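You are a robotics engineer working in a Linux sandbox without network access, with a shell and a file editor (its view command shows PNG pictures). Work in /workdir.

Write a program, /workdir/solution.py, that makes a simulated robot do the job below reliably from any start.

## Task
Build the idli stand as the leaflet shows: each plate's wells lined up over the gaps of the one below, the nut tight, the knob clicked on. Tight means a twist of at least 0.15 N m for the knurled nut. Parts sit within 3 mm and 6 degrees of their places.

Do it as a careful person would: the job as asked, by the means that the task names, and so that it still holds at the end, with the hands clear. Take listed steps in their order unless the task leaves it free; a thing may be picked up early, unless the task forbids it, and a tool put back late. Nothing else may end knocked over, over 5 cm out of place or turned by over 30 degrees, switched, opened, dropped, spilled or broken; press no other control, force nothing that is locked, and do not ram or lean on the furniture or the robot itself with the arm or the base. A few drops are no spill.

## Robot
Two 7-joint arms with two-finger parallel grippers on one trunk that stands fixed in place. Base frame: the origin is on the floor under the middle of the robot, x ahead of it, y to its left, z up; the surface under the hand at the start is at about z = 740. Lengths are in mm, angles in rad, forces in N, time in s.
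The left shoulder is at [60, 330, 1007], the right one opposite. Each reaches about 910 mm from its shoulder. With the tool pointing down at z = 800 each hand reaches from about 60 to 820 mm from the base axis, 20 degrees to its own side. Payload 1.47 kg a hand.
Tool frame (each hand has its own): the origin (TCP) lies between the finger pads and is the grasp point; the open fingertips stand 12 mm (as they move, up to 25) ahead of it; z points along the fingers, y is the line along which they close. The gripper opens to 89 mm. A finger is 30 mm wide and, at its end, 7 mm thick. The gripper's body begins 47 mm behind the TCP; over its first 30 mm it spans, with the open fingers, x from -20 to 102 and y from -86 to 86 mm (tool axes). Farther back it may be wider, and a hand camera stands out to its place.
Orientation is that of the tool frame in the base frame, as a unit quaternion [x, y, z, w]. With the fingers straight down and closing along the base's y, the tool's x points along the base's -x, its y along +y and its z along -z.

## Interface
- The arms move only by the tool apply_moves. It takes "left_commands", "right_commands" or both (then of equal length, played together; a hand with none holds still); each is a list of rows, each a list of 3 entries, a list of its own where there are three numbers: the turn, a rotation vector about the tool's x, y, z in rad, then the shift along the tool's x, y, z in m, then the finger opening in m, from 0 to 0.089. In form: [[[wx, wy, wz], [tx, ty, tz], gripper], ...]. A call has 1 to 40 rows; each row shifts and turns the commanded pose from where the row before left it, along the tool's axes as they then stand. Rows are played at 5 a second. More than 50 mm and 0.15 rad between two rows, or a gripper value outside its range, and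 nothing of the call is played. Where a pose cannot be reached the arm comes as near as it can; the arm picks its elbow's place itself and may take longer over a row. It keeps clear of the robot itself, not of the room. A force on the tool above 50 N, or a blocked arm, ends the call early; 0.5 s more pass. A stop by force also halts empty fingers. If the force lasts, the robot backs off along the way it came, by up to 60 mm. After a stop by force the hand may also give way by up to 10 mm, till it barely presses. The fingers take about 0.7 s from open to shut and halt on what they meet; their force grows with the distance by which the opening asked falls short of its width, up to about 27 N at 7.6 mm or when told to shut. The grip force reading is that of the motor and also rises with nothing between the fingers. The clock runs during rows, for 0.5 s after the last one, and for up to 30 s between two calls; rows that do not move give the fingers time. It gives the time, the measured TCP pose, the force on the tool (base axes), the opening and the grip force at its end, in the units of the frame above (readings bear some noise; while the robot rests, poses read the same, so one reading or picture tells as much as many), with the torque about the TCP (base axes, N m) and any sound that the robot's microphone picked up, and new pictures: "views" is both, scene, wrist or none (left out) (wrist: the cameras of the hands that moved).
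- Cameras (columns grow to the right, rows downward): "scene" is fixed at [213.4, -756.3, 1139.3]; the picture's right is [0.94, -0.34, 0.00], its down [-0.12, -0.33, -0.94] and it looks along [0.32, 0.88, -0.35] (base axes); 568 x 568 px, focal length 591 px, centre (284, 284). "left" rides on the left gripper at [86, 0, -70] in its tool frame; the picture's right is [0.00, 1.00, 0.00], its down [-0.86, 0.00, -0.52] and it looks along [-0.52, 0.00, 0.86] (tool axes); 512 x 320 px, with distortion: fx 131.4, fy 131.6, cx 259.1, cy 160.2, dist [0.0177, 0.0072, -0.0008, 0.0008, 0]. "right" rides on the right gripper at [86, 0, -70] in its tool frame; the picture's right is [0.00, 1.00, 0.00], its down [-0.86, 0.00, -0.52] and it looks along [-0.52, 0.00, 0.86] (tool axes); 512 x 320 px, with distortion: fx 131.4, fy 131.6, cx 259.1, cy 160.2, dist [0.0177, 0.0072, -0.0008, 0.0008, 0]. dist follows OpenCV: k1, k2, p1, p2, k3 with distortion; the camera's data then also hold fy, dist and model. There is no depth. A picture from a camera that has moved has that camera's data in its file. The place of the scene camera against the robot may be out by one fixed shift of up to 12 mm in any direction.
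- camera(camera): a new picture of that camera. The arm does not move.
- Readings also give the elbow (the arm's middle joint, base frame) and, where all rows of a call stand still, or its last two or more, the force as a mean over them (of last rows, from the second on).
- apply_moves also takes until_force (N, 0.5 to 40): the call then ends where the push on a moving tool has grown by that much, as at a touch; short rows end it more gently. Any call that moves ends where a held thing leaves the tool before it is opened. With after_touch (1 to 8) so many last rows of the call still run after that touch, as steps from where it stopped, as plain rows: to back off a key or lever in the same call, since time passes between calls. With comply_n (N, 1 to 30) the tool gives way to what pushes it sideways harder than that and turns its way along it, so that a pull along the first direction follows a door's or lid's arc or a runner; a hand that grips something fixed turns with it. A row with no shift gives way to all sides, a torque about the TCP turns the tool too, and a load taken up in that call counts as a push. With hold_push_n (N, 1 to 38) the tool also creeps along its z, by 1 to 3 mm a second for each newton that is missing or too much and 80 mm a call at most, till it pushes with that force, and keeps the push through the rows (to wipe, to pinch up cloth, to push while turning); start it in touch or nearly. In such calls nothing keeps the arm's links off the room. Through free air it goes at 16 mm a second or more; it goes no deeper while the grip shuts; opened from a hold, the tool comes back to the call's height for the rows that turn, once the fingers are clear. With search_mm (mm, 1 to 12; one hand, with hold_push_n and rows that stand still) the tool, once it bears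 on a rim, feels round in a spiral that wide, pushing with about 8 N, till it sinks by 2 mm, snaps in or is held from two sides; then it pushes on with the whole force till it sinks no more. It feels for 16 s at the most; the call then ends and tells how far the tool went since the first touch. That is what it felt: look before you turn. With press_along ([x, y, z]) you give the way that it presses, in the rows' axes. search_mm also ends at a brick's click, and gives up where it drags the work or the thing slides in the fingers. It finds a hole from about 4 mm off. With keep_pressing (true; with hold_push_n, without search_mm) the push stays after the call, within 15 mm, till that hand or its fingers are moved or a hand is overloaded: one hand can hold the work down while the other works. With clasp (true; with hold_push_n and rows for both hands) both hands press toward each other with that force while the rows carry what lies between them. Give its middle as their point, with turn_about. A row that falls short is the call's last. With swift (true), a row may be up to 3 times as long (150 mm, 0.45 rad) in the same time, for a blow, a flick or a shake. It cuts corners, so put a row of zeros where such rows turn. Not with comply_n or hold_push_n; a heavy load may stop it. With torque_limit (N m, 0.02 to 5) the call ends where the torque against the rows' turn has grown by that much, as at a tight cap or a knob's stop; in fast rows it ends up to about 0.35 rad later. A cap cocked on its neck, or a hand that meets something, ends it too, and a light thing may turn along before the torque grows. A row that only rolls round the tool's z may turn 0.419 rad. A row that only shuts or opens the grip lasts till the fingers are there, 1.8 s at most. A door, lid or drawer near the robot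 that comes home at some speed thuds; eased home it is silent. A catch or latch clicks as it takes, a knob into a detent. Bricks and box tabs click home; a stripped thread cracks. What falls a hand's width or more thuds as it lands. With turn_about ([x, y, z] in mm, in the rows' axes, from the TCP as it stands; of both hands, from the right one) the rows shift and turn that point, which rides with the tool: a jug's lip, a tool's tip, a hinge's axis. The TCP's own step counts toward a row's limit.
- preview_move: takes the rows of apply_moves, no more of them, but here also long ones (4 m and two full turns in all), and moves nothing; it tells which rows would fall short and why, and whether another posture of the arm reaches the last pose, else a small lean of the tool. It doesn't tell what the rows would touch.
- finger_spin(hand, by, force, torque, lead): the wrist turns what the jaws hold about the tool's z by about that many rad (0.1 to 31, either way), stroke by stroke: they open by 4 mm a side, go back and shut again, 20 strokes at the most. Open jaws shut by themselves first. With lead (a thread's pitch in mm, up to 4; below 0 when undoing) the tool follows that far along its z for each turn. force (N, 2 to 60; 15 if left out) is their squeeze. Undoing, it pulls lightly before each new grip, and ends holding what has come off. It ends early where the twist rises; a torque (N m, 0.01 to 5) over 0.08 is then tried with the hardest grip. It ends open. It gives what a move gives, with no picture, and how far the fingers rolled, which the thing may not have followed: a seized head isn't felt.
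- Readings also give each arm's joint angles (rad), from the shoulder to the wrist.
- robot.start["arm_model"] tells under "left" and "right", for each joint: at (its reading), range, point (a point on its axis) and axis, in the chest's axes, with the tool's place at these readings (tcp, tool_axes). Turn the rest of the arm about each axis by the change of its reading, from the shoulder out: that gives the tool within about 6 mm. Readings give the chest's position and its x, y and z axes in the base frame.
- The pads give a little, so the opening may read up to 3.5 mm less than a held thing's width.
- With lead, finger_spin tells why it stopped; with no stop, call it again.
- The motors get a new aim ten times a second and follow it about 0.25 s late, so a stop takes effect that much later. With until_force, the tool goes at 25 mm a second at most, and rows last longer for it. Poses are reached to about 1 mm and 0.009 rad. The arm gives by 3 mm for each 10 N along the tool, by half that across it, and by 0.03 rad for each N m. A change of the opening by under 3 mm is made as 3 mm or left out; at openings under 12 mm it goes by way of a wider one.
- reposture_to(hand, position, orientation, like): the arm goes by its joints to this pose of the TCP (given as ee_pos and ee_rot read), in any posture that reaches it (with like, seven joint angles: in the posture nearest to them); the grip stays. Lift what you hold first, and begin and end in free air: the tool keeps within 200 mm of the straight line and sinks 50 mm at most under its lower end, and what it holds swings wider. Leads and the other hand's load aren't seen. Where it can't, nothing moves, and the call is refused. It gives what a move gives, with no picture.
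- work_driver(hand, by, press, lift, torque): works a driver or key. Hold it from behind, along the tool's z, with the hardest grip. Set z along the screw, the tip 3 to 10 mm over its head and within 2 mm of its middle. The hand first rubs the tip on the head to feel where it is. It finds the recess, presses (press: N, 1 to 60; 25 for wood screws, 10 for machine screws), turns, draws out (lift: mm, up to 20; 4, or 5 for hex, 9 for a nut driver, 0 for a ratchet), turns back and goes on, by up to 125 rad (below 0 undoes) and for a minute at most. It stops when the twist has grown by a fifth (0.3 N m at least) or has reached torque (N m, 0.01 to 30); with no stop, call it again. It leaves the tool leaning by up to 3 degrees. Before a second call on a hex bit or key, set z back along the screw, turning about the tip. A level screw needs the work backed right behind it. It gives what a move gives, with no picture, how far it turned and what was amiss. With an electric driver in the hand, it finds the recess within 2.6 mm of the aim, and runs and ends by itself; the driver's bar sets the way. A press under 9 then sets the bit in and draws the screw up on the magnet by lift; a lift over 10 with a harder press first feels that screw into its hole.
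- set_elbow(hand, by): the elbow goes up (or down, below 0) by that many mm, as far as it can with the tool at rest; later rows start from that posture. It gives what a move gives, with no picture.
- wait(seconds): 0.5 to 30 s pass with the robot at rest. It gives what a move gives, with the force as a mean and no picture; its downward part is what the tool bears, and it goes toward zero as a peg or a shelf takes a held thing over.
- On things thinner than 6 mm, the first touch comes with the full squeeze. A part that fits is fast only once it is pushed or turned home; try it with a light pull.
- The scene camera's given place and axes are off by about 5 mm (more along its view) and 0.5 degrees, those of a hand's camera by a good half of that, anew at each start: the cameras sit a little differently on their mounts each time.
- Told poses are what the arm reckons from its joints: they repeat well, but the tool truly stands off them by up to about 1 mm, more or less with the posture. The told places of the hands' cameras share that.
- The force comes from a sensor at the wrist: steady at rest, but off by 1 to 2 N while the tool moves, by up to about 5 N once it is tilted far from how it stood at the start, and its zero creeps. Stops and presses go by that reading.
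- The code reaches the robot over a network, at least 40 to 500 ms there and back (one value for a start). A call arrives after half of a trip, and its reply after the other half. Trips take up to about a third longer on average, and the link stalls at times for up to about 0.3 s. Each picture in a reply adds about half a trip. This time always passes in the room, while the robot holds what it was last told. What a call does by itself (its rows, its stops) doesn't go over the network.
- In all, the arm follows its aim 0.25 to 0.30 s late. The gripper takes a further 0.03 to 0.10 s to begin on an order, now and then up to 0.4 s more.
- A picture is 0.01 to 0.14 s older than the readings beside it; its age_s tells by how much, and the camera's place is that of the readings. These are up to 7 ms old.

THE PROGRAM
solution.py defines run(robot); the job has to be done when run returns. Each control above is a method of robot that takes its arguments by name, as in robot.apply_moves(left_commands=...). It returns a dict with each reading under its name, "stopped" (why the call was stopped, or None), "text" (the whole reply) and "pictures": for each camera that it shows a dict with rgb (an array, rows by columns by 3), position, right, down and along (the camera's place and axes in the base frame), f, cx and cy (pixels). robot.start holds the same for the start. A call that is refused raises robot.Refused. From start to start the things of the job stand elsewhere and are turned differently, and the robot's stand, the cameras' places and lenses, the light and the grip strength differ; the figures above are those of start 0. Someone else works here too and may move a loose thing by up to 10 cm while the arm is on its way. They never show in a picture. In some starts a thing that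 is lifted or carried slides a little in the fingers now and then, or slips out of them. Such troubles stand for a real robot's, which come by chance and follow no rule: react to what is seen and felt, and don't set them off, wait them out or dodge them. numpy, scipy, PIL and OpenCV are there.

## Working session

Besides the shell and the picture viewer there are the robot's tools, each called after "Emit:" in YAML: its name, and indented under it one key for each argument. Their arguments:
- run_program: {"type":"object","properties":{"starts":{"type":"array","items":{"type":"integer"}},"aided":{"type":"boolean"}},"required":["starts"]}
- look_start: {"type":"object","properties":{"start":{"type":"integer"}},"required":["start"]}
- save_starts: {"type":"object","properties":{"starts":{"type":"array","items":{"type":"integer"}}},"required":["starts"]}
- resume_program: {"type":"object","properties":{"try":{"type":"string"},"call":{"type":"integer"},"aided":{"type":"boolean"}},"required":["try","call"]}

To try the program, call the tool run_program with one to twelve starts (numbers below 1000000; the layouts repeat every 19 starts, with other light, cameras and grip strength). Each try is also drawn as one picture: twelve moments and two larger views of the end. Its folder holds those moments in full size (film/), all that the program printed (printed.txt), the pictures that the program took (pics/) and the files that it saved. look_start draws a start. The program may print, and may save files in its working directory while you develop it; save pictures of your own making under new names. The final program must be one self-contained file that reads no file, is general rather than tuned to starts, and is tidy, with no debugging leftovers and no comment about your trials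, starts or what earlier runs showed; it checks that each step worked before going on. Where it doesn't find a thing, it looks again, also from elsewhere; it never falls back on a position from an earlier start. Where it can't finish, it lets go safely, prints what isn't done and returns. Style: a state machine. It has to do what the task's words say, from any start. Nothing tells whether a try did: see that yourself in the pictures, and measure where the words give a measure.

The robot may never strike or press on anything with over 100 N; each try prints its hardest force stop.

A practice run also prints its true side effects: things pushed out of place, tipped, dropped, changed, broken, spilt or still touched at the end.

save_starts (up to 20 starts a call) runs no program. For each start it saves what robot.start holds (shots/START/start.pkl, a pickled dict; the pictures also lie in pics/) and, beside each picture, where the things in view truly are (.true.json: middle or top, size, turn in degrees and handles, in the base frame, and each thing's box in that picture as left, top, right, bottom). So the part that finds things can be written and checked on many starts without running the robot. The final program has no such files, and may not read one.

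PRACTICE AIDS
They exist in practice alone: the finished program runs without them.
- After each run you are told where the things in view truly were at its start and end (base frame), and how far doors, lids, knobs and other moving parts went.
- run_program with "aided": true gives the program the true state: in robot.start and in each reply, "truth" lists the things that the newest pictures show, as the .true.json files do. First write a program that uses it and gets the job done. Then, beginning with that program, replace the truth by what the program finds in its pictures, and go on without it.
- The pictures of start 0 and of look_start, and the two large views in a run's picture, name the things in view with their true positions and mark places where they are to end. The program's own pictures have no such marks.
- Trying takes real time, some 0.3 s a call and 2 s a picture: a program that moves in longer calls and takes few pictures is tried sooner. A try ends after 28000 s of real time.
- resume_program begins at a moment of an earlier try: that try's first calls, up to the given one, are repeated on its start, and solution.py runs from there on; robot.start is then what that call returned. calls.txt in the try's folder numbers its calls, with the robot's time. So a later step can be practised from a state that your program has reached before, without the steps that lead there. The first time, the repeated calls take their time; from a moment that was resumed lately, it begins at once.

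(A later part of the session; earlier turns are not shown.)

```bash
cd /workdir/dev; cat m5_job.py
```

```text
# --------------------------------------------------------------------------------------- job

# Where each hand looks down from: x, y from the table's middle to its own side, turn of its facing, lean.
TABLE_MIDDLE_Y = 85.0
STATIONS = (((550, 190, 25, -15), (550, 390, 35, -20), (400, 300, 35, -25)),
            ((480, 110, 30, -20), (640, 330, 25, -15), (450, 470, 35, -25), (330, 220, 35, -25)),
            ((600, 250, 25, -10), (560, 500, 35, -15), (330, 400, 35, -25), (420, 130, 30, -25), (500, -200, 10, 0)))

# Where the rod is felt for, along the hand's facing and across it; the camera is least sure along it.
PROBES = sorted(((along, across) for along in np.arange(-4, 5) * 1.3 for across in (-1.3, 0, 1.3)
                 if abs(along) < 3 or not across), key=lambda probe: np.hypot(probe[0], 1.6 * probe[1]))

THREAD_PITCH = 1.25
TIGHT = 0.20                # N m; the nut is turned till the wrist feels this, well over what is asked
SURE = 0.42                 # the least share of an outline that a picture must show
MOST_SETBACKS = 12          # troubles and puttings-down, for one part


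class State(Enum):
    SURVEY = auto()
    CHOOSE = auto()
    APPROACH = auto()
    GRASP = auto()
    PINCH = auto()
    CARRY = auto()
    THREAD = auto()
    SEAT = auto()
    REGRIP = auto()
    CLICK = auto()
    RELEASE = auto()
    SCREW = auto()
    TIGHTEN = auto()
    TAKE_BACK = auto()
    SET_DOWN = auto()
    SLIDE = auto()
    RECOVER = auto()
    FINISH = auto()


class Job:
    """The state machine.  Each state is a method that does one step, checks it and names the next state."""

    def __init__(self, robot):
        self.robot, self.world = robot, World()
        self.arms = [Arm(robot, side) for side in SIDES]
        self.planner = Planner(self.world, self.arms)
        self.state, self.arm = State.SURVEY, self.arms[0]
        self.pick = self.hold = self.free_force = self.failed = None
        self.progress = self.surveys = self.setbacks = self.misses = 0

    def run(self):
        while self.state is not State.FINISH and self.setbacks < MOST_SETBACKS:
            try:
                self.state = getattr(self, self.state.name.lower())()
            except (Trouble, self.robot.Refused) as trouble:
                print(f"{self.state.name.lower()}: {trouble}")
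                self.setbacks, self.failed, self.state = self.setbacks + 1, self.state, State.RECOVER
        self.finish()

    def again(self, state, most, trouble):
        """Goes back to a state for another try, unless there have been too many."""
        self.misses += 1
        if self.misses > most:
            raise Trouble(trouble)
        return state

    @property
    def kind(self):
        return self.pick.part.kind

    @property
    def held(self):
        """The pose of the part in the hand."""
        return self.arm.pose @ self.hold

    @property
    def on_rod(self):
        """Whether the part that is or just was in the hand stands over the rod's axis."""
        return self.hold is not None and np.linalg.norm((self.held - self.world.stand)[:2, 3]) < 8

    @property
    def side_force(self):
        return (self.arm.read("wrist_force") - self.free_force) * [1, 1, 0]

    # ---- moves that several states share

    def travel(self, arm, q):
        """Takes an empty hand up from among the things and through free air to a posture."""
        if arm.aim[2, 3] < ROD_TOP + 70:
            out, *rest = self.planner.retreat(arm)
            arm.play(arm.steps([out], 12))
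            arm.play(arm.steps(rest, 25) + rest[-1:])
            arm.aim = arm.pose
        for route in self.planner.routes(arm, q):
            try:
                for posture in route:
                    arm.reposture(posture)
                return
            except self.robot.Refused:
                continue
        raise Trouble(f"the {arm.side} arm finds no free way")

    def park(self, arm):
        if not arm.parked:
            out = SIDES[arm.side]
            postures = arm.model.postures(shift(380, out * 480, 1050) @ hand_pose(out * 30 * DEG, 0), 3)
            self.travel(arm, min(postures, key=lambda q: arm.model.strain(q) + 0.1 * np.abs(q - arm.joints).max()))
            arm.parked = True

    def take_turn(self, arm, q):
        """Parks the other arm and brings this one to a posture."""
        for other in self.arms:
            if other is not arm:
                self.park(other)
        self.arm = arm
        self.travel(arm, q)

    def give_way(self):
        """Backs out of a grasp that something has blocked, to try another."""
        pick = self.pick
        pick.part.blocked.append(facing_of(pick.grasp))
        ready = pick.goal.ready(pick.grasp, pick.hold)
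        self.arm.move(moved(ready, max(self.arm.pose[2, 3] - ready[2, 3], 0) * UP), moved(ready, 25 * UP), stride=8)
        return self.again(State.CHOOSE, 5, f"something is in the way of the {self.kind.name}")

    def lift(self):
        """Lifts the part in the shut fingers, out from the stack if it lay there; gives a view of it."""
        arm, pick, part, world = self.arm, self.pick, self.pick.part, self.world
        self.hold = pick.goal.settled(np.linalg.inv(arm.pose) @ pick.grasp @ pick.hold)
        world.parts.remove(part)
        if part.kind.hang and tilt_of(part.pose) < 2.5 * DEG and not world.is_stray(part):
            world.spots.append(np.append(part.middle[:2], part.lowest))
        start, out = arm.aim, world.way_out(part)
        if not self.on_rod:
            arm.move(moved(start, 4 * UP), moved(start, out + 10 * UP), stride=4)
        elif not self.draw_off():
            raise Trouble(f"the {part.kind.name} is fast on the rod")
        self.misses = 0
        return arm.look(moved(start, out + pick.goal.lift * UP), stride=15)

    def draw_off(self):
        """Draws the held part up off the rod, with too little force to lift the stand; tells whether it came."""
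        start, way = self.arm.aim, ROD_TOP + 8 - self.held[2, 3]
        if way > 0 and self.arm.feel(moved(start, way * UP), 2.5 + 0.3 * len(self.world.stack), 2):
            self.arm.move(start, stride=2)
            return False
        return True

    def abandon(self):
        """Lowers what the hand holds till it rests on whatever is below, and lets go."""
        if self.arm.load:
            self.arm.feel(moved(self.arm.aim, (TABLE_Z - self.arm.aim[2, 3]) * UP), 3, 3)
        self.let_go()

    def let_go(self):
        self.hold = None
        if self.arm.gap == 0:
            self.arm.grip(min(max(self.arm.opening, self.pick.goal.width) + PLAY, 89))

    def check_hold(self, view):
        """Learns how the part lies in the fingers."""
        pose, _ = measure_held(self.kind, view.tool @ self.hold, view)
        self.hold = np.linalg.inv(view.tool) @ pose

    def tool_for(self, position, yaw=None):
        """The tool's pose that holds the part level at a position."""
        frame = levelled(self.arm.aim @ self.hold)
        if yaw is not None:
            frame = turn("z", wrap(yaw - yaw_of(frame), WELL_PITCH)) @ frame
        return placed(frame, position) @ np.linalg.inv(self.hold)

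    def wanted_yaw(self):
        """For a plate, the yaw that puts its wells over the gaps of the one below."""
        return yaw_of(self.world.stand) + WELL_PITCH / 2 if self.kind is PLATE and self.world.stack else None

    def feel_down(self, z, force, stride):
        """Lowers the held part's origin toward a height; tells whether something stopped it."""
        drop = self.held[2, 3] - z
        return drop > 0 and self.arm.feel(moved(self.arm.aim, -drop * UP), force, stride)

    def bring_over(self, goals):
        """Carries the part to the start of its way down to the first goal that it can reach; gives that way."""
        arm = self.arm
        for goal in goals:
            carry = self.planner.carry(arm, arm.joints, self.pick.part, arm.aim, self.hold, goal, {})
            if carry:
                arm.move(*carry.keys, stride=22)
                return carry.way_down
        raise Trouble(f"the {self.kind.name} cannot be brought to its place as it is held")

    def reach_top(self, paths):
        """Brings an open hand to the second pose of one of some paths to the stack's top; gives the third."""
        world = self.world
        arm, q, path = self.planner.easiest(paths, world.stack[-1], self.arm)
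        self.take_turn(arm, q)
        arm.gap = world.stack[-1].width + PLAY
        stand, shown = world.measure_stand(world.stand, [arm.look(), arm.look(path[1])], 3)
        if shown < SURE - 0.1:
            raise Trouble("the stand is not where it was seen")
        error, world.stand = (stand - world.stand)[:3, 3], stand
        return moved(path[2], error)

    # ---- states

    def survey(self):
        """Looks over the table with both hands, from other places each time, and round the stand if that is known."""
        views, first = [], self.world.ground is None
        for arm in self.arms:
            own, out = [arm.view()] if first and arm.reply is self.robot.start else [], SIDES[arm.side]
            for x, y, facing, lean in STATIONS[self.surveys % len(STATIONS)]:
                position = np.array([x, TABLE_MIDDLE_Y + out * y, TRAVEL_Z])
                tool = hand_pose(bearing(position - arm.model.shoulder) + out * facing * DEG, lean * DEG)
                postures = arm.model.postures(placed(tool, position), 4)
                if postures:
                    self.take_turn(arm, min(postures, key=lambda q: np.abs(q - arm.joints).max()))
                    own.append(arm.look())
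            for direction in (145, 100, 55) if own and self.world.stand is not None else ():
                q = self.planner.lookout(arm, own[-1], out * direction * DEG)
                if q is not None:
                    self.take_turn(arm, q)
                    own.append(arm.look())
            if arm.mount is MOUNT:
                arm.mount = calibrate(own)
            for view in own:
                view.pose = view.tool @ arm.mount
            views += own
        self.surveys, self.failed = self.surveys + 1, None
        self.world.update(views)
        if self.world.stand is None or self.world.leaflet is None and not self.world.stack and self.surveys < len(STATIONS):
            raise Trouble("the stand or the leaflet is not to be seen")
        return State.CHOOSE

    def choose(self):
        """Settles on the next part, the arm and the grasp."""
        stack = self.world.stack
        if len(stack) + self.world.nut_tight > self.progress:
            self.progress, self.setbacks, self.surveys = len(stack) + self.world.nut_tight, 0, 0
        if NUT in stack and not self.world.nut_tight:
            return State.SCREW
        if len(stack) == len(STEPS):
            return State.FINISH
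        pick = self.planner.choose(STEPS[len(stack)], self.arm)
        if pick is None:
            raise Trouble(f"no {STEPS[len(stack)].name} is in sight and in reach")
        self.pick = pick
        return State.APPROACH

    def approach(self):
        """Comes down over the part and measures it in three pictures."""
        pick = self.pick
        arm, part, goal = pick.arm, pick.part, pick.goal
        planned = self.planner.grasp_cost(arm, part, goal, pick.grasp, pick.hold, pick.skew)
        self.take_turn(arm, pick.postures[0])
        arm.gap = goal.width + PLAY
        entry, first, second, _ = way_in(goal.ready(pick.grasp, pick.hold), pick.skew, arm.model.shoulder)
        views = [arm.look(entry, first), arm.look(second)]
        self.world.measure_neighbours(part, views)
        for last in (False, True):
            pose, shown = self.world.measure_part(part, views)
            if shown.mean() < SURE or shown[-1] < min(SURE, shown[0] - 0.15):
                part.doubt += 0.3
                raise Trouble(f"the {part.kind.name} is not where it was seen")
            part.pose, part.measured = pose, True
            grasp = goal.frame(part, pick.grasp @ pick.hold) @ np.linalg.inv(pick.hold)
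            distance, angle = apart(grasp, pick.grasp)
            if (distance > 20 or angle > 12 * DEG
                    or self.planner.grasp_cost(arm, part, goal, grasp, pick.hold, pick.skew) > planned + 0.7):
                return self.again(State.CHOOSE, 5, f"the {part.kind.name} lies awkwardly")
            pick.grasp = grasp
            if not last:
                views.append(arm.look(way_in(goal.ready(grasp, pick.hold), pick.skew, arm.model.shoulder)[-1]))
        return State.PINCH if pick.by_rim else State.GRASP

    def grasp(self):
        """Feels its way down, shuts the fingers and lifts the part."""
        arm, pick = self.arm, self.pick
        if arm.feel(pick.goal.ready(pick.grasp, pick.hold), 4, 3.5) or arm.feel(pick.grasp, 3, 1.5):
            if apart(arm.pose, pick.grasp)[0] > 3.3:
                return self.give_way()
            arm.move(moved(arm.aim, UP))
        if pick.goal.exact:
            arm.take(self.kind)
            self.check_hold(self.lift())
        else:
            arm.grip(0)
            arm.take(replace(self.kind, width=np.clip(arm.opening, self.kind.length - 1, pick.goal.width)))
            self.lift()
        return State.CARRY if pick.goal.on_rod else State.SET_DOWN

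    def pinch(self):
        """Slides the lower finger under the rim of a disc, shuts the fingers and lifts it."""
        arm, pick = self.arm, self.pick
        ready = pick.goal.ready(pick.grasp, pick.hold)
        arm.feel(moved(ready, -2 * UP), 1.5, 1.0)
        if arm.pose[2, 3] < ready[2, 3] + 3:
            arm.move(moved(arm.aim, 0.7 * UP))
            arm.feel(moved(arm.aim, 1.15 * (pick.grasp - ready)[:3, 3]), 8, 1.5)
        if apart(arm.pose, pick.grasp)[0] > 7:
            return self.give_way()
        arm.grip(0)
        view = self.lift()
        if fit(RIM, Part(self.kind, self.held).rim, [view], [4, 4, 2, 0.08, 0.08, 0])[1][0] < SURE:
            raise Trouble(f"the fingers missed the {self.kind.name}")
        arm.load = replace(self.kind, width=arm.opening)
        return State.SET_DOWN

    def carry(self):
        """Brings the part over the stand, and measures the hold and the rod; on a second try, from aside too."""
        arm, world = self.arm, self.world
        goal = self.planner.rod_goal(self.kind)
        if self.on_rod:
            way = goal.way_down(self.tool_for(goal.position))
            views = [arm.look(way[0], moved(way[0], 60 * sideways(way[0])))]
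        else:
            self.bring_over([goal])
            self.check_hold(arm.look())
            views, way = [], goal.way_down(self.tool_for(goal.position))
        views.append(arm.look(way[0]))
        self.free_force, arm.heard = arm.read("wrist_force"), ""
        self.check_hold(views[-1])
        for view in views:
            outline = [ring(self.kind.radius + 1.5, z, 24) for z in (-self.kind.hang * (self.kind is HOOD), self.kind.length)]
            view.hide(apply(view.tool @ self.hold, np.vstack(outline + [ring(self.kind.radius - 12, -self.kind.hang, 24)])))
        stand, shown = world.measure_stand(world.stand, views, 3)
        if shown < SURE:
            raise Trouble("the stand is not where it was seen")
        world.stand = stand
        return State.THREAD

    def thread(self):
        """Feels for the rod's tip with the bore, by light touches."""
        arm = self.arm
        ahead, side = heading(facing_of(arm.aim)), sideways(arm.aim)
        seen = self.world.stand[:3, 3] + ROD_TOP * UP
        untried, tried = [(arm.rod_offset + along) * ahead + across * side for along, across in PROBES], []
        arm.move(self.tool_for(seen + max(self.held[2, 3] - ROD_TOP, 20) * UP, self.wanted_yaw()))
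        while untried and len(tried) < (len(PROBES) if self.misses else 9):
            offset = untried.pop(0)
            if any(np.linalg.norm(offset - old) < 0.6 for old in tried):
                continue
            tried.append(offset)
            above = arm.home_in(self.tool_for(seen + offset + 4 * UP, self.wanted_yaw()))
            self.free_force = arm.read("wrist_force")
            touched = arm.feel(moved(above, -11 * UP), 2.2, 0.6)
            if not touched or self.held[2, 3] < ROD_TOP - 5:
                arm.rod_offset = np.clip((arm.rod_offset + offset @ ahead) / 2, -1.5, 1.5)
                return State.SEAT
            if np.linalg.norm(self.side_force) > 0.6:
                untried.insert(0, (self.held[:3, 3] - seen) * [1, 1, 0] + 1.1 * unit(self.side_force))
            arm.move(moved(arm.aim, 5 * UP), stride=3)
        arm.move(moved(arm.aim, 15 * UP))
        return self.again(State.CARRY, 1, f"the {self.kind.name} does not find the rod")

    def seat(self):
        """Lowers the part along the rod till it rests, and checks its height and its turn."""
        arm, rest = self.arm, self.world.rest_z(self.kind)
        for n in range(10):
            stages = ((max(ROD_TOP - 36, rest + 6), 1.5), (rest + 6, 4.0), (rest - 5, 0.8))
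            touched = any(self.feel_down(z, 3.5 + 0.25 * n, stride) for z, stride in stages)
            if self.kind is NUT and not touched and n:
                return State.TAKE_BACK
            if self.kind.hang or not touched:
                self.check_hold(arm.look())
            wanted, height = self.wanted_yaw(), self.held[2, 3] - rest
            turned = wanted is not None and abs(wrap(wanted - yaw_of(self.held), WELL_PITCH)) > 2.5 * DEG
            if touched and abs(height) < (2.8 if self.kind.hang else 4.5) and not turned:
                return State.CLICK if self.kind is KNOB else State.RELEASE
            arm.move(self.tool_for(self.held[:3, 3] + 3 * UP, wanted), stride=2)
            if np.linalg.norm(self.side_force) > 0.7:
                arm.move(moved(arm.aim, np.clip(self.side_force, -1.5, 1.5) + 0.5 * unit(self.side_force)))
            if touched and height > 2.8:
                self.ease_down(5.5 + 0.4 * n, 1.3 + 0.1 * n)
        raise Trouble(f"the {self.kind.name} does not go down to its seat")

    def ease_down(self, depth, width):
        """Circles under a light push, so that a part that has caught on the rod slips on."""
        middle, turns = self.arm.aim, np.linspace(0, 1, 28)
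        self.arm.play([moved(middle, width * np.sin(np.pi * t) * heading(8 * np.pi * t) - depth * min(6 * t, 1) * UP)
                       for t in turns])
        self.arm.move(moved(middle, min(self.arm.pose[2, 3] + 1 - middle[2, 3], 0) * UP), stride=2)

    def regrip(self):
        """Feels whether a part that has left the fingers lies on the rod, and takes it again."""
        arm, rest, self.hold = self.arm, self.world.rest_z(self.kind), self.pick.hold
        tool = np.linalg.inv(self.hold)
        seat = placed(turn("z", facing_of(arm.aim) - facing_of(tool)), self.world.stand[:3, 3] + rest * UP) @ tool
        above, caught = max(arm.aim[2, 3] - seat[2, 3], 8), SHOULDER_Z - rest
        arm.move(moved(seat, above * UP), stride=10)
        for height in (caught, 0) if 0 < caught < above + 3 else (0,):
            arm.feel(moved(seat, height * UP), 3, 3)
            arm.grip(0)
            if arm.holds(self.kind):
                arm.load = self.kind
                if self.kind is NUT:
                    return State.RELEASE
                if self.kind is PLATE:
                    self.hold = np.linalg.inv(arm.pose) @ best_yaw(self.held, [arm.look()])
                arm.move(moved(arm.aim, 3 * UP), stride=2)
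                return State.SEAT
            arm.grip(self.kind.width + PLAY)
        self.hold = None
        raise Trouble(f"the {self.kind.name} is not on the rod")

    def click(self):
        """Presses the knob till it is heard to snap; failing that, tries it with a pull."""
        arm = self.arm
        rest = arm.aim
        for force in (24, 30, 36):
            if "snap" in arm.heard:
                break
            arm.feel(moved(rest, -1.6 * force * UP), force, 1.0)
            arm.play(arm.steps([rest], 4))
        if "snap" not in arm.heard:
            arm.play(arm.steps([moved(rest, 6 * UP)], 1.0) + [moved(rest, 6 * UP)] * 3)
            fast = arm.read("wrist_force")[2] - self.free_force[2] < -3
            arm.play(arm.steps([rest], 2))
            if not fast:
                raise Trouble("the knob does not click on")
        return State.RELEASE

    def release(self):
        """Lets go, backs off and checks the stack in a picture."""
        arm, world, wanted, hold = self.arm, self.world, self.wanted_yaw(), self.hold
        guess = turn("z", yaw_of(self.held) if self.kind is PLATE else yaw_of(world.stand))
        guess[:2, 3] = self.held[:2, 3]
        arm.grip(self.kind.width + PLAY)
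        self.hold, world.stand = None, guess
        world.stack.append(self.kind)
        view = arm.look(arm.aim @ BACK_OFF, stride=12)
        stand, shown = world.measure_stand(guess, [view], 1.5)
        if self.kind is PLATE and shown > SURE:
            if wanted is not None and abs(wrap(yaw_of(stand) - wanted, WELL_PITCH)) > 4 * DEG:
                world.stack.pop()
                world.stand, self.hold = placed(turn("z", wanted - WELL_PITCH / 2), guess[:3, 3]), hold
                return self.again(State.REGRIP, 3, "the plate keeps turning out of line")
            world.stand = placed(stand, guess[:3, 3])
        self.misses = 0
        if shown < SURE - 0.1:
            raise Trouble("the stack does not look as it should")
        return State.CHOOSE

    def screw(self):
        """Takes the nut from straight above and runs it down the thread."""
        world, reach = self.world, finger_reach(NUT.width)
        inward = -unit(world.stand[:3, 3])
        tools = shift(*world.stand[:2, 3], THREAD_START_Z + 3 + reach) @ hand_pose(FACINGS, 0)
        tool = self.reach_top([[moved(tool, 75 * UP + 80 * inward), moved(tool, 24 * UP + 12 * inward), tool] for tool in tools])
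        arm = self.arm
        if arm.feel(arm.home_in(moved(tool, 16 * UP)) @ shift(0, 0, 16), 4, 2.5):
            raise Trouble("something is in the way of the nut")
        for _ in range(5):
            arm.spin(by=15, force=15, torque=0.18, lead=THREAD_PITCH)
            if arm.reply["stopped"] or arm.pose[2, 3] - reach < world.seat_z - NUT.length + 0.5:
                return State.TIGHTEN
        raise Trouble("the nut does not come down")

    def tighten(self):
        """Turns the nut on in small steps, pressing down so that the stand does not turn with it."""
        arm, world = self.arm, self.world
        height = world.seat_z - NUT.length + 3 + finger_reach(NUT.width)
        start = placed(arm.aim, np.append(arm.aim[:2, 3], height))
        start = start @ turn("z", min(1.4 - arm.model.roll * arm.joints[6], 0))
        twists = [0.0, 0.0]
        for push in (3, 4, 5, 6, 8, 8, 8):
            arm.move(start)
            free = arm.read("moment")[2]
            arm.take(NUT)
            for angle in np.arange(1, 10) * 0.12:
                turned = start @ turn("z", angle)
                if not arm.play([turned @ shift(0, 0, min(push + 5 * angle, 9))] * 4):
                    break
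                twists.append(arm.read("moment")[2] - free)
                world.nut_tight = min(twists[-2:]) > TIGHT
                if world.nut_tight:
                    break
            arm.play([turned])
            arm.grip(NUT.width + PLAY)
            if world.nut_tight:
                return State.CHOOSE
        return State.TAKE_BACK

    def take_back(self):
        """Leaves a nut that does not take the thread loose on the rod, to be turned over."""
        world = self.world
        world.stack = list(STEPS[:STEPS.index(NUT)])
        if self.arm.load:
            self.feel_down(world.seat_z - 2, 3.5, 0.8)
        self.let_go()
        world.parts.append(Part(NUT, world.stand @ shift(0, 0, world.seat_z), measured=True, top=-UP))
        self.setbacks += 1
        return State.CHOOSE

    def set_down(self):
        """Puts the part in the hand on a free spot, from where it can be taken better."""
        arm, part, world = self.arm, self.pick.part, self.world
        goal, planner = self.pick.goal, self.planner
        goals = [goal] * (not goal.on_rod) + planner.spot_goals(part, type(goal))
        if type(goal) is Goal and not part.kind.hang:
            goals += planner.spot_goals(part, SideGoal)
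        way = self.bring_over(goals + [planner.home_goal(part, type(goal))])
        arm.move(way[0], stride=20)
        early = arm.feel(way[1], 5, 5)
        if self.pick.by_rim:
            arm.load = None
            arm.feel(way[-1], 8, 4)
        else:
            arm.feel(moved(way[-1], -12 * UP), 2.5, 1.5)
            world.parts.append(part.put(self.held, goal.exact))
        self.let_go()
        self.setbacks += 1
        return State.SURVEY if self.failed or early or self.pick.by_rim else State.CHOOSE

    def slide(self):
        """Takes the top disc by its hub and draws the stand a little aside, to free a part from under the rims."""
        world, top, offset = self.world, self.world.stack[-1], self.world.way_aside()
        grip, hub = fingers(top, LEAN, 23, 0), shift(0, 0, world.seat_z - top.length)
        tools = world.stand @ hub @ turn("z", FACINGS) @ grip
        tool = self.reach_top([[placed(back, np.append(back[:2, 3], ROD_TOP + 85)), back, tool, moved(tool, offset)]
                               for tool, back in zip(tools, tools @ BACK_OFF)])
        arm, part, self.free_force = self.arm, Part(top, world.stand @ hub), self.arm.read("wrist_force")
        if arm.feel(tool, 4, 2.5) and apart(arm.pose, tool)[0] > 3:
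            raise Trouble(f"something is in the way of the top {top.name}")
        arm.take(top)
        world.stack.pop()
        world.stand = world.stand @ turn("z", -WELL_PITCH / 2)
        self.pick = Pick(arm, part, np.linalg.inv(grip), tool, 0, (), self.planner.rod_goal(top), 0)
        self.hold = np.linalg.inv(tool) @ part.pose
        try:
            arm.feel(moved(arm.aim, offset), 8, 1.5)
        finally:
            world.stand = placed(world.stand, self.held[:3, 3] * [1, 1, 0])
        arm.move(moved(arm.pose, 3 * UP), stride=2)
        return State.SEAT

    def recover(self):
        """After a trouble: finds a part on the rod again, or frees the hand and looks anew."""
        arm, on_rod = self.arm, self.on_rod
        self.misses = 0
        if arm.load and self.hold is not None and self.failed is not State.SET_DOWN:
            if on_rod and not self.draw_off():
                return State.RELEASE if self.kind is NUT else State.SEAT
            if on_rod:
                arm.move(moved(arm.aim, max(ROD_TOP + HOVER - self.held[2, 3], 0) * UP), stride=8)
            return State.SET_DOWN
        if self.failed in (State.APPROACH, State.GRASP, State.PINCH) and self.hold is None:
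            self.pick.part.blocked.append(facing_of(self.pick.grasp))
        self.abandon()
        if self.failed is State.CHOOSE and self.world.way_aside() is not None:
            return State.SLIDE
        return State.REGRIP if on_rod else State.SURVEY

    def finish(self):
        """Lets go, takes the hands away and tells what is not done."""
        steps = [self.set_down] if self.arm.load and self.hold is not None and not self.on_rod else []
        steps += [self.abandon, self.let_go] + [partial(self.park, arm) for arm in sorted(self.arms, key=lambda arm: arm is not self.arm)]
        for step in steps:
            try:
                step()
            except (Trouble, self.robot.Refused) as trouble:
                print(f"finish: {trouble}")
        missing = [f"{kind.name} (step {n})" for n, kind in enumerate(STEPS, 1) if n > len(self.world.stack)]
        if NUT in self.world.stack and not self.world.nut_tight:
            missing.insert(0, "tightening the nut")
        print("Not done: " + ", ".join(missing) if missing else "The idli stand is built.")
```

```bash
cd /workdir/dev; cat m2_hand.py m3_shape.py; cat d_log.py d_run.py resume.py
```

```text
class Arm:
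    """One arm of the robot: its moves and its newest readings."""

    def __init__(self, robot, side):
        self.robot, self.side = robot, side
        self.model = Kinematics(robot.start, side)
        self.reply = robot.start
        self.aim = self.pose
        self.gap = 89.0
        self.mount = MOUNT
        self.parked = False
        self.load = None            # the kind of part that it holds
        self.heard = ""
        self.rod_offset = 0.0       # how far beyond the place where its camera sees it the rod is met

    def read(self, name):
        return np.array(self.reply[f"{self.side}_{name}"], float)

    @property
    def pose(self):
        out = shift(*self.read("ee_pos"))
        out[:3, :3] = Rotation.from_quat(self.read("ee_rot")).as_matrix()
        return out

    @property
    def joints(self):
        return self.read("joint angles")

    @property
    def opening(self):
        return float(self.read("opening"))

    def holds(self, kind):
        return self.gap == 0 and -5 < self.opening - kind.width < 3

    def note(self, reply, aim):
        """Takes in the reply to a move, and makes sure that a held part is still there."""
        self.reply = reply
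        self.aim = self.pose if reply["stopped"] else aim
        self.heard += str(reply.get("heard") or "")
        if self.load and not self.holds(self.load):
            lost, self.load = self.load, None
            raise Trouble(f"the {lost.name} has left the fingers")

    def view(self):
        picture = self.reply["pictures"][self.side]
        axes = np.transpose([picture[axis] for axis in ("right", "down", "along")])
        camera = np.eye(4)
        camera[:3, :3] = Rotation.from_matrix(axes).as_matrix()
        return View(picture, placed(camera @ np.linalg.inv(MOUNT), self.read("ee_pos")), self.mount, self.opening)

    def play(self, poses, **options):
        """Sends the tool through these poses, one row each; tells whether nothing stopped it."""
        poses = list(poses)
        while poses:
            batch, poses = poses[:40], poses[40:]
            steps = np.linalg.inv([self.aim] + batch[:-1]) @ batch
            rows = [[Rotation.from_matrix(step[:3, :3]).as_rotvec().tolist(), (step[:3, 3] / 1000).tolist(),
                     self.gap / 1000] for step in steps]
            extra = {key: value for key, value in options.items() if key != "views" or not poses}
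            self.note(self.robot.apply_moves(**{f"{self.side}_commands": rows}, **extra), batch[-1])
            if self.reply["stopped"]:
                return False
        return True

    def steps(self, keys, stride):
        poses, last = [], self.aim
        for key in keys:
            distance, angle = apart(last, key)
            poses += list(blend(last, key, int(max(distance / stride, angle / 0.11)) + 1))
            last = key
        return poses

    def move(self, *keys, stride=25.0, **options):
        """A move through free air."""
        for _ in range(2):
            poses = self.steps(keys, stride)
            if not self.play(poses + [poses[-1]] * 2, **options):
                raise Trouble(f"the {self.side} arm was stopped: {self.reply['stopped']}")
            distance, angle = apart(self.pose, self.aim)
            if distance < 3 and angle < 0.025:
                return
            self.aim, keys = self.pose, keys[-1:]
        raise Trouble(f"the {self.side} arm fell short")

    def look(self, *keys, stride=25.0):
        self.move(*(keys or [self.aim]), stride=stride, views="wrist")
        if self.side not in self.reply["pictures"]:
            self.reply["pictures"] = self.robot.camera(camera=self.side)["pictures"]
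        return self.view()

    def home_in(self, goal):
        """Comes down to a pose in three steps, making up for the arm's sideways error after each."""
        error = np.zeros(3)
        for height, stride, gain in ((6, 10, 1.0), (3, 2, 1.0), (0, 2, 0.5)):
            self.move(moved(goal, height * UP - error), stride=stride)
            error += gain * (self.pose - goal)[:3, 3] * [1, 1, 0]
        return moved(goal, -error)

    def feel(self, goal, force, stride):
        """A slow move that ends at a touch; tells whether there was one."""
        return not self.play(self.steps([goal], stride), until_force=force)

    def grip(self, gap):
        self.gap, self.load = gap, None
        self.play([self.aim] * 2)

    def take(self, kind):
        """Shuts the fingers on a part."""
        self.grip(0)
        if not self.holds(kind):
            raise Trouble(f"the fingers missed the {kind.name}")
        self.load = kind

    def spin(self, **options):
        self.reply = self.robot.finger_spin(hand=self.side, **options)
        self.aim, self.gap = self.pose, self.opening

    def reposture(self, q):
        """Goes to a posture along the straight line between the joint angles."""
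        start = self.joints
        pieces = int(np.abs(q - start).max() / 1.0) + 1
        for share in np.arange(1, pieces + 1) / pieces:
            like = start + share * (q - start)
            pose = self.model.frames(like)[1]
            self.parked = False
            self.note(self.robot.reposture_to(
                hand=self.side, position=pose[:3, 3].tolist(),
                orientation=Rotation.from_matrix(pose[:3, :3]).as_quat().tolist(), like=like.tolist()), pose)
            if self.reply["stopped"]:
                raise Trouble(f"the {self.side} arm was stopped: {self.reply['stopped']}")


# ------------------------------------------------------------------------------------- parts

@dataclass(frozen=True)
class Shape:
    """A solid round the z axis, as far as it makes edges in a picture."""
    cylinders: tuple = ()       # (radius, bottom, top)
    circles: tuple = ()         # (distance from the axis, direction, z, radius) of holes and wells
    beads: tuple = ()           # (radius, z, half the thickness) of rolled rims

    def __add__(self, other):
        return Shape(self.cylinders + other.cylinders, self.circles + other.circles, self.beads + other.beads)

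    def raised(self, height):
        return Shape(tuple((radius, bottom + height, top + height) for radius, bottom, top in self.cylinders),
                     tuple((far, way, z + height, radius) for far, way, z, radius in self.circles),
                     tuple((radius, z + height, half) for radius, z, half in self.beads))

    def hides(self, points, eye):
        rays = eye - points
        nearest = -(points[:, :2] * rays[:, :2]).sum(1) / np.maximum((rays[:, :2] ** 2).sum(1), 1e-9)
        hidden = np.zeros(len(points), bool)
        for radius, bottom, top in self.cylinders:
            faces = np.array([[bottom + 0.1], [top - 0.1]])
            enter, leave = np.sort(np.clip((faces - points[:, 2]) / (rays[:, 2] + 1e-9), 0, 1), 0)
            passing = points + np.clip(nearest, enter, leave)[:, None] * rays
            hidden |= (leave > enter) & (np.hypot(passing[:, 0], passing[:, 1]) < radius - 0.05)
        return hidden

    def __call__(self, eye):
        """Points of the edges that an eye sees, and their directions."""
        spacing = max(np.linalg.norm(eye) / 100, 1.0)

        def circle(radius, z):
            points = ring(radius, z, int(np.clip(5 * radius / spacing, 8, 120)))
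            return points, unit(np.cross(UP, points))

        pieces = []
        for radius, bottom, top in self.cylinders:
            pieces += [circle(radius, z) for z in ((top,) if top - bottom < 1 else (bottom, top))]
            if top - bottom > 4:
                spread = np.arccos(radius / max(np.hypot(*eye[:2]), radius))
                sides = turn("z", np.arctan2(eye[1], eye[0]) + np.array([spread, -spread]))
                pieces.append(segments(apply(sides, [(radius, 0, bottom + 1.5), (radius, 0, top - 1.5)]), spacing))
        for distance, direction, z, radius in self.circles:
            points, tangents = circle(radius, z)
            pieces.append((points + distance * heading(direction), tangents))
        for radius, z, half in self.beads:
            points, tangents = circle(radius, z)
            pieces.append((points + half * np.sign(eye[2] - z) * unit(np.cross(tangents, eye - points)), tangents))
        points, tangents = map(np.vstack, zip(*pieces))
        seen = ~self.hides(points, eye)
        return points[seen], tangents[seen]


def tube(radius, bore, bottom, top):
    return Shape(((radius, bottom, top),), ((0, 0, top, bore), (0, 0, bottom, bore)))


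@dataclass(frozen=True)
class Kind:
    """The measures of one sort of part."""
    name: str
    radius: float       # of its widest outline
    width: float        # where the fingers take it
    length: float       # of the bore
    hang: float         # how far it reaches below the bore
    grip_z: float       # where the fingertips end
    shape: Shape
    rim_z: float        # the height of its widest outline
    underside: Shape = Shape()


WELL_PITCH = 120 * DEG
WELLS = Shape(circles=tuple((40.3, k * WELL_PITCH, 1.25, 25.5) for k in range(3)))
STEAM_HOLES = Shape(circles=tuple((far, (k + 0.5) * WELL_PITCH + aside * DEG, 1.25, 2.4) for k in range(3)
                                  for far, aside in ((41.8, 0), (55.3, 8.3), (55.3, -8.3))))
HUB = Shape(((10.1, 1.6, 10.9),), ((0, 0, 10.9, 4.3),))
RIM = Shape(beads=((70.0, 0.0, 0.8),))
PLATE_FACE = Shape(beads=((69.8, 0.9, 1.0),)) + WELLS + STEAM_HOLES
FOOT = Shape(((FOOT_RADIUS, TABLE_Z + 3.5, TABLE_Z + 4), (10.0, BOSS_Z - 10, BOSS_Z)))

PLATE = Kind("plate", 71.0, 20.0, 11.0, 9.0, 3.0, HUB + PLATE_FACE, 0.9, PLATE_FACE)
HOOD = Kind("hood", 71.0, 20.0, 11.0, 9.0, 4.0, HUB + Shape(((70.6, -8.5, -8.0),)), -8.3, RIM.raised(-8.3))
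SPACER = Kind("spacer", 10.0, 20.0, 13.0, 0.0, 2.0, tube(9.85, 4.4, 0.2, 12.8), 6.5)
NUT = Kind("nut", 14.0, 28.0, 12.0, 0.0, 2.5, tube(13.8, 3.9, 0.3, 11.7), 6.0)
KNOB = Kind("knob", 17.0, 34.0, 31.0, 0.0, 15.0, Shape(((9.3, 0.0, 17.0), (16.5, 17.0, 28.5)), ((0, 0, 0, 4.0),)), 23.0)
STEPS = (PLATE, SPACER) * 5 + (HOOD, NUT, KNOB)
THREAD_START_Z = ROD_TOP - 20           # where the nut rests before it is turned
SHOULDER_Z = ROD_TOP - 31               # where the rod gets thicker, and a part may catch
KNOB_REST_Z = ROD_TOP - 10.6            # where the knob rests before it is pressed


def about_middle(kind, rotation):
    return shift(0, 0, kind.length / 2) @ rotation @ shift(0, 0, -kind.length / 2)


@dataclass(eq=False)
class Part:
    kind: Kind
    pose: np.ndarray
    measured: bool = False                          # from close by
    doubt: float = 0.0                              # that it is what it seemed from above
    blocked: list = field(default_factory=list)     # facings in which taking it failed
    top: np.ndarray = field(default_factory=lambda: np.zeros(3))    # where the nut's upper end points, once felt

    @property
    def middle(self):
        return apply(self.pose, [[0, 0, self.kind.length / 2]])[0]

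    @property
    def lowest(self):
        kind = self.kind
        rims = [ring(radius, z, 16) for radius, *ends in kind.shape.cylinders for z in ends]
        if kind is PLATE:
            rims += [ring(40, -kind.hang, 16), ring(kind.radius, 0, 16)]
        return apply(self.pose, np.vstack(rims))[:, 2].min()

    @property
    def lying(self):
        """Whether it is a small part on its side."""
        return not self.kind.hang and abs(self.pose[2, 2]) < 0.5

    @property
    def overturned(self):
        return (self.pose[2, 2] < 0 or self.top[2] < -0.5) and not self.lying and self.kind is not SPACER

    @property
    def flipped(self):
        """The frame that it would have with its ends swapped."""
        return self.pose @ about_middle(self.kind, turn("x", np.pi))

    @property
    def rim(self):
        """The frame in the middle of a disc's rim, with z on its upper side."""
        return self.pose @ shift(0, 0, self.kind.rim_z) @ turn("x", np.pi * self.overturned)

    def put(self, pose, measured=True):
        """The part as it is known once a hand has put it somewhere."""
        return Part(self.kind, pose, measured, top=pose[:3, 2] * np.linalg.norm(self.top))

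    def frame_like(self, other):
        """Of the frames that the part's symmetry allows, the one nearest to another."""
        if self.kind is PLATE:
            return self.pose @ turn("z", np.rint(bearing(self.pose[:3, :3].T @ other[:3, 0]) / WELL_PITCH) * WELL_PITCH)
        axis = self.pose[:3, 2] * (np.sign(self.pose[:3, 2] @ other[:3, 2]) if self.kind in (SPACER, NUT) else 1)
        return placed(swing(other[:3, 2], axis) @ other, self.middle - axis * self.kind.length / 2)

    def pillars(self):
        """Upright cylinders (x, y, radius, top) that hold the part."""
        kind, (x, y, z), slope = self.kind, self.middle, np.sin(tilt_of(self.pose))
        if kind.hang:
            return [(x, y, kind.radius + 1, z + kind.radius * slope + 15 * self.overturned),
                    (x, y, 12, z + kind.length / 2 + 2)]
        return [(x, y, kind.radius + 1 + 2 * slope, z + kind.length / 2 + 1 + 5 * slope)]

import pickle, time
class Spy:
    """dev only: logs replies"""
    def __init__(self, robot):
        self._r=robot; self.start=robot.start; self.Refused=robot.Refused; self.log=[]; self.tag='start'; self.n=0; self.truth=robot.start.get('truth'); self.extra={}; self.out=open('trace.txt','w')
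        self.note('start',{},robot.start)
    def say(self,s): self.out.write(s+'\n'); self.out.flush()
    def note(self,name,kw,r):
        e={k:v for k,v in r.items() if k not in('pictures','truth')}
        e.update(call=self.n,name=name,tag=self.tag,kw={k:(v if 'commands' not in k else len(v)) for k,v in kw.items()},extra=dict(self.extra))
        if getattr(self,'__dict__').get('job') and self.job.hold is not None: e['hold']=self.job.hold.copy()
        if r.get('pictures'):
            e['truth']=r.get('truth')
            e['pictures']={c:{**p,'rgb':cv2.imencode('.png',p['rgb'],[cv2.IMWRITE_PNG_COMPRESSION,1])[1]} for c,p in r['pictures'].items()}
        if r.get('truth'): self.truth=r['truth']
        self.log.append(e)
    def __getattr__(self,name):
        f=getattr(self._r,name)
        def g(**kw):
            self.n+=1; r=f(**kw); self.note(name,kw,r); return r
        return g
    def save(self): pickle.dump(self.log,open('log.pkl','wb'))

import io, zlib, base64
RESUME=None
INJECT={}
UPTO=99
def freeze(job):
    names={id(v):k for k,v in globals().items() if isinstance(v,(Kind,type)) and k[0].isupper() and k not in('Enum','Rotation') or k=='MOUNT'}
    class P(pickle.Pickler):
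        def persistent_id(s,o):
            if o is job.robot: return '@robot'
            if isinstance(o,State): return '@S'+o.name
            if isinstance(o,dict) and 'clock' in o: return '@reply'
            if isinstance(o,Ground): return ('@G',np.packbits(o.floor>TABLE_Z).tobytes())
            return names.get(id(o))
    b=io.BytesIO(); P(b).dump(job.__dict__); return zlib.compress(b.getvalue())
def thaw(data,robot):
    class U(pickle.Unpickler):
        def persistent_load(s,p):
            if p=='@robot': return robot
            if p=='@reply': return dict(robot.start)
            if p[0]=='@G':
                g=Ground.__new__(Ground); g.floor=TABLE_Z+9.0*np.unpackbits(np.frombuffer(p[1],np.uint8))[:len(MAP_X)*len(MAP_Y)].reshape(len(MAP_X),-1); return g
            return State[p[2:]] if p[:2]=='@S' else globals()[p]
    job=Job.__new__(Job); job.__dict__=U(io.BytesIO(zlib.decompress(data))).load(); job.world.__dict__.setdefault('home',job.world.stand); job.__dict__.setdefault('setbacks',0); job.__dict__.setdefault('progress',0); [p.__dict__.setdefault('top',np.zeros(3)) for p in job.world.parts+[job.pick.part] if p] if job.pick else [p.__dict__.setdefault('top',np.zeros(3)) for p in job.world.parts]; job.planner=Planner(job.world,job.arms); return job
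def _wrap_all():
    import functools
    g=globals()
    for st in State:
        name=st.name.lower(); f=getattr(Job,name)
        def w(self,f=f,name=name):
            r=self.robot; r.tag=name; r.job=self; r.extra=dict(step=len(self.world.stack),kind=self.pick.part.kind.name if self.pick else None)
            if self.setbacks>INJECT.get('most',99) and name=='choose': return State.FINISH
            if len(self.world.stack)>=UPTO and name=='choose': return State.FINISH
            r.log[-1].setdefault('snap',(name,freeze(self)))
            t0=time.process_time(); out=f(self); a=self.arm; x=''
            if name=='choose' and out is State.APPROACH: p=self.pick; x='%s %s %s cost %.2f %s'%(p.part.kind.name,p.arm.side,p.part.middle,p.cost,'' if p.goal.on_rod else 'STAGE')
            if name=='survey': x=str(self.world.stand[:2,3])+' '+' '.join('%s(%.0f,%.0f)'%(p.kind.name[0],*p.middle[:2]) for p in self.world.parts)
            if name in('grasp','pinch'): x='open %.1f'%a.opening
            if name in('thread','seat','click'): x='%s %s'%(self.held[:3,3],a.reply.get('heard') or '')
            if name in('screw','tighten'): x='%s %s'%(a.pose[:3,3],a.reply['stopped'])
            r.say('[%d t%.0f c%d cpu%.0f] %s %s'%(len(self.world.stack),a.reply['clock'],r.n,time.process_time()-t0,name,x)); return out
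        setattr(Job,name,w)
    def rec(name,f,fmt):
        def w(*a):
            out=f(*a); SPY.say('     %s %s'%(name,fmt(a,out))); SPY.log[-1].setdefault('fits',[]).append((name,a[1].pose.copy() if name=='part' else a[1].copy(),out)); return out
        return w
    World.measure_part=rec('part',World.measure_part,lambda a,o:'%s tilt %.0f %s'%(o[0][:3,3],tilt_of(o[0])/DEG,(o[1]*100).round()))
    g['measure_held']=rec('held',measure_held,lambda a,o:'%s %.1f deg %s'%((np.linalg.inv(a[1])@o[0])[:3,3],apart(a[1],o[0])[1]/DEG,(o[1]*100).round()))
    World.measure_stand=rec('stand',World.measure_stand,lambda a,o:'%s yaw %.1f %.0f'%(o[0][:2,3],yaw_of(o[0])/DEG,o[1]*100))
    among=Planner.choose_among
    def a2(self,parts,busy):
        return among(self,[p for p in parts if p.overturned and INJECT.get('flip')] or parts,busy)
    Planner.choose_among=a2
    feel=Arm.feel
    def f2(self,goal,force,stride):
        f0=self.read('wrist_force'); out=feel(self,goal,force,stride); j=SPY.job
        if SPY.tag in('thread','seat','click','pinch','slide') or out: SPY.say('     feel %s %s dF %s'%(out,(j.held if j.hold is not None else self.pose)[:3,3],self.read('wrist_force')-f0))
        return out
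    Arm.feel=f2
    move=Arm.move; done=set(); dice=np.random.default_rng(int(SPY.start['pictures']['left']['rgb'].sum()) if 'left' in (SPY.start.get('pictures') or {}) else INJECT.get('seed',0))
    first=dice.integers(*INJECT.get('first',(0,1)))
    if 'count' in INJECT: g['UPTO']=first+INJECT['count']
    def m2(self,*keys,**kw):
        j=SPY.job; n=len(j.world.stack)
        if INJECT and SPY.tag=='carry' and self.load and len(keys)>1 and n>=first and n not in done and self.load.name[0] in INJECT.get('kinds','pshnk') and dice.random()<INJECT.get('low',0):
            done.add(n); poses=self.steps(keys,22); k=int(dice.integers(2,len(poses)+1)); SPY.say('!! INJECT low %s %d of %d'%(self.load.name,k,len(poses)))
            lo=max(0,k-36); self.play(poses[:lo]); poses=(poses+poses[-1:]*3)[lo:k+3]; k+=1-lo
            steps=np.linalg.inv([self.aim]+poses[:-1])@poses; w=self.load.width
            rows=[[Rotation.from_matrix(x[:3,:3]).as_rotvec().tolist(),(x[:3,3]/1000).tolist(),(w+12)/1000*(i>=k)] for i,x in enumerate(steps)]
            self.reply=self.robot.apply_moves(**{self.side+'_commands':rows}); self.aim=self.pose
            self.play([self.aim]*3)
        if (INJECT and SPY.tag=='carry' and self.load and len(keys)==1 and apart(self.aim,keys[0])[0]>50 and n>=first and n not in done
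                and self.load.name[0] in INJECT.get('kinds','pshnk')):
            done.add(n); d=apart(self.aim,keys[0])[0]; s=INJECT.get('at',dice.uniform(10,d+22))
            poses=self.steps([keys[0]],25); end=moved(keys[0],-(s-d)*UP) if s>d else None
            k=len(poses) if end is not None else int(round(s/d*len(poses)))
            poses=poses+[end]*5 if end is not None else (poses+poses[-1:]*3)[:k+3]
            k+=3 if end is not None else 1
            steps=np.linalg.inv([self.aim]+poses[:-1])@poses; w=self.load.width
            rows=[[Rotation.from_matrix(x[:3,:3]).as_rotvec().tolist(),(x[:3,3]/1000).tolist(),(w+12)/1000*(i>=k)] for i,x in enumerate(steps)]
            SPY.say('!! INJECT %s %.0f of %.0f'%(self.load.name,s,d))
            self.reply=self.robot.apply_moves(**{self.side+'_commands':rows}); self.aim=self.pose
            self.play([self.aim]*3)
        return move(self,*keys,**kw)
    Arm.move=m2
def run(robot):
    global SPY
    np.set_printoptions(precision=1,suppress=True,linewidth=190)
    SPY=robot=Spy(robot); _wrap_all()
    if RESUME: job=thaw(base64.b64decode(RESUME[1]),robot); job.state=State[RESUME[0].upper()]; robot.n=RESUME[2]
    else: job=Job(robot)
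    globals()['print']=lambda s:(SPY.say('!! '+s),s[0].isupper() and __import__('builtins').print(s[:40]))
    try: job.run()
    except Exception:
        import traceback; print(traceback.format_exc()[-90:]); SPY.say(traceback.format_exc())
    SPY.log[0]['mounts']={a.side:a.mount for a in job.arms}; robot.save()
# resume.py run start call : builds solution.py to go on from the last state change at or before that call
import sys,glob,pickle,base64,os
run,st,c=map(int,sys.argv[1:4]); L=pickle.load(open(glob.glob(f'/workdir/runs/{run:03d}_start{st}/log.pkl')[0],'rb'))
e=[e for e in L if e['call']<=c and 'snap' in e][-1]
os.system('./build.sh dev'); open('../solution.py','a').write('\nRESUME=%r\n'%((e['snap'][0],base64.b64encode(e['snap'][1]).decode(),e['call']),))
print('resume at call',e['call'],e['snap'][0],'t',e['clock'])
```

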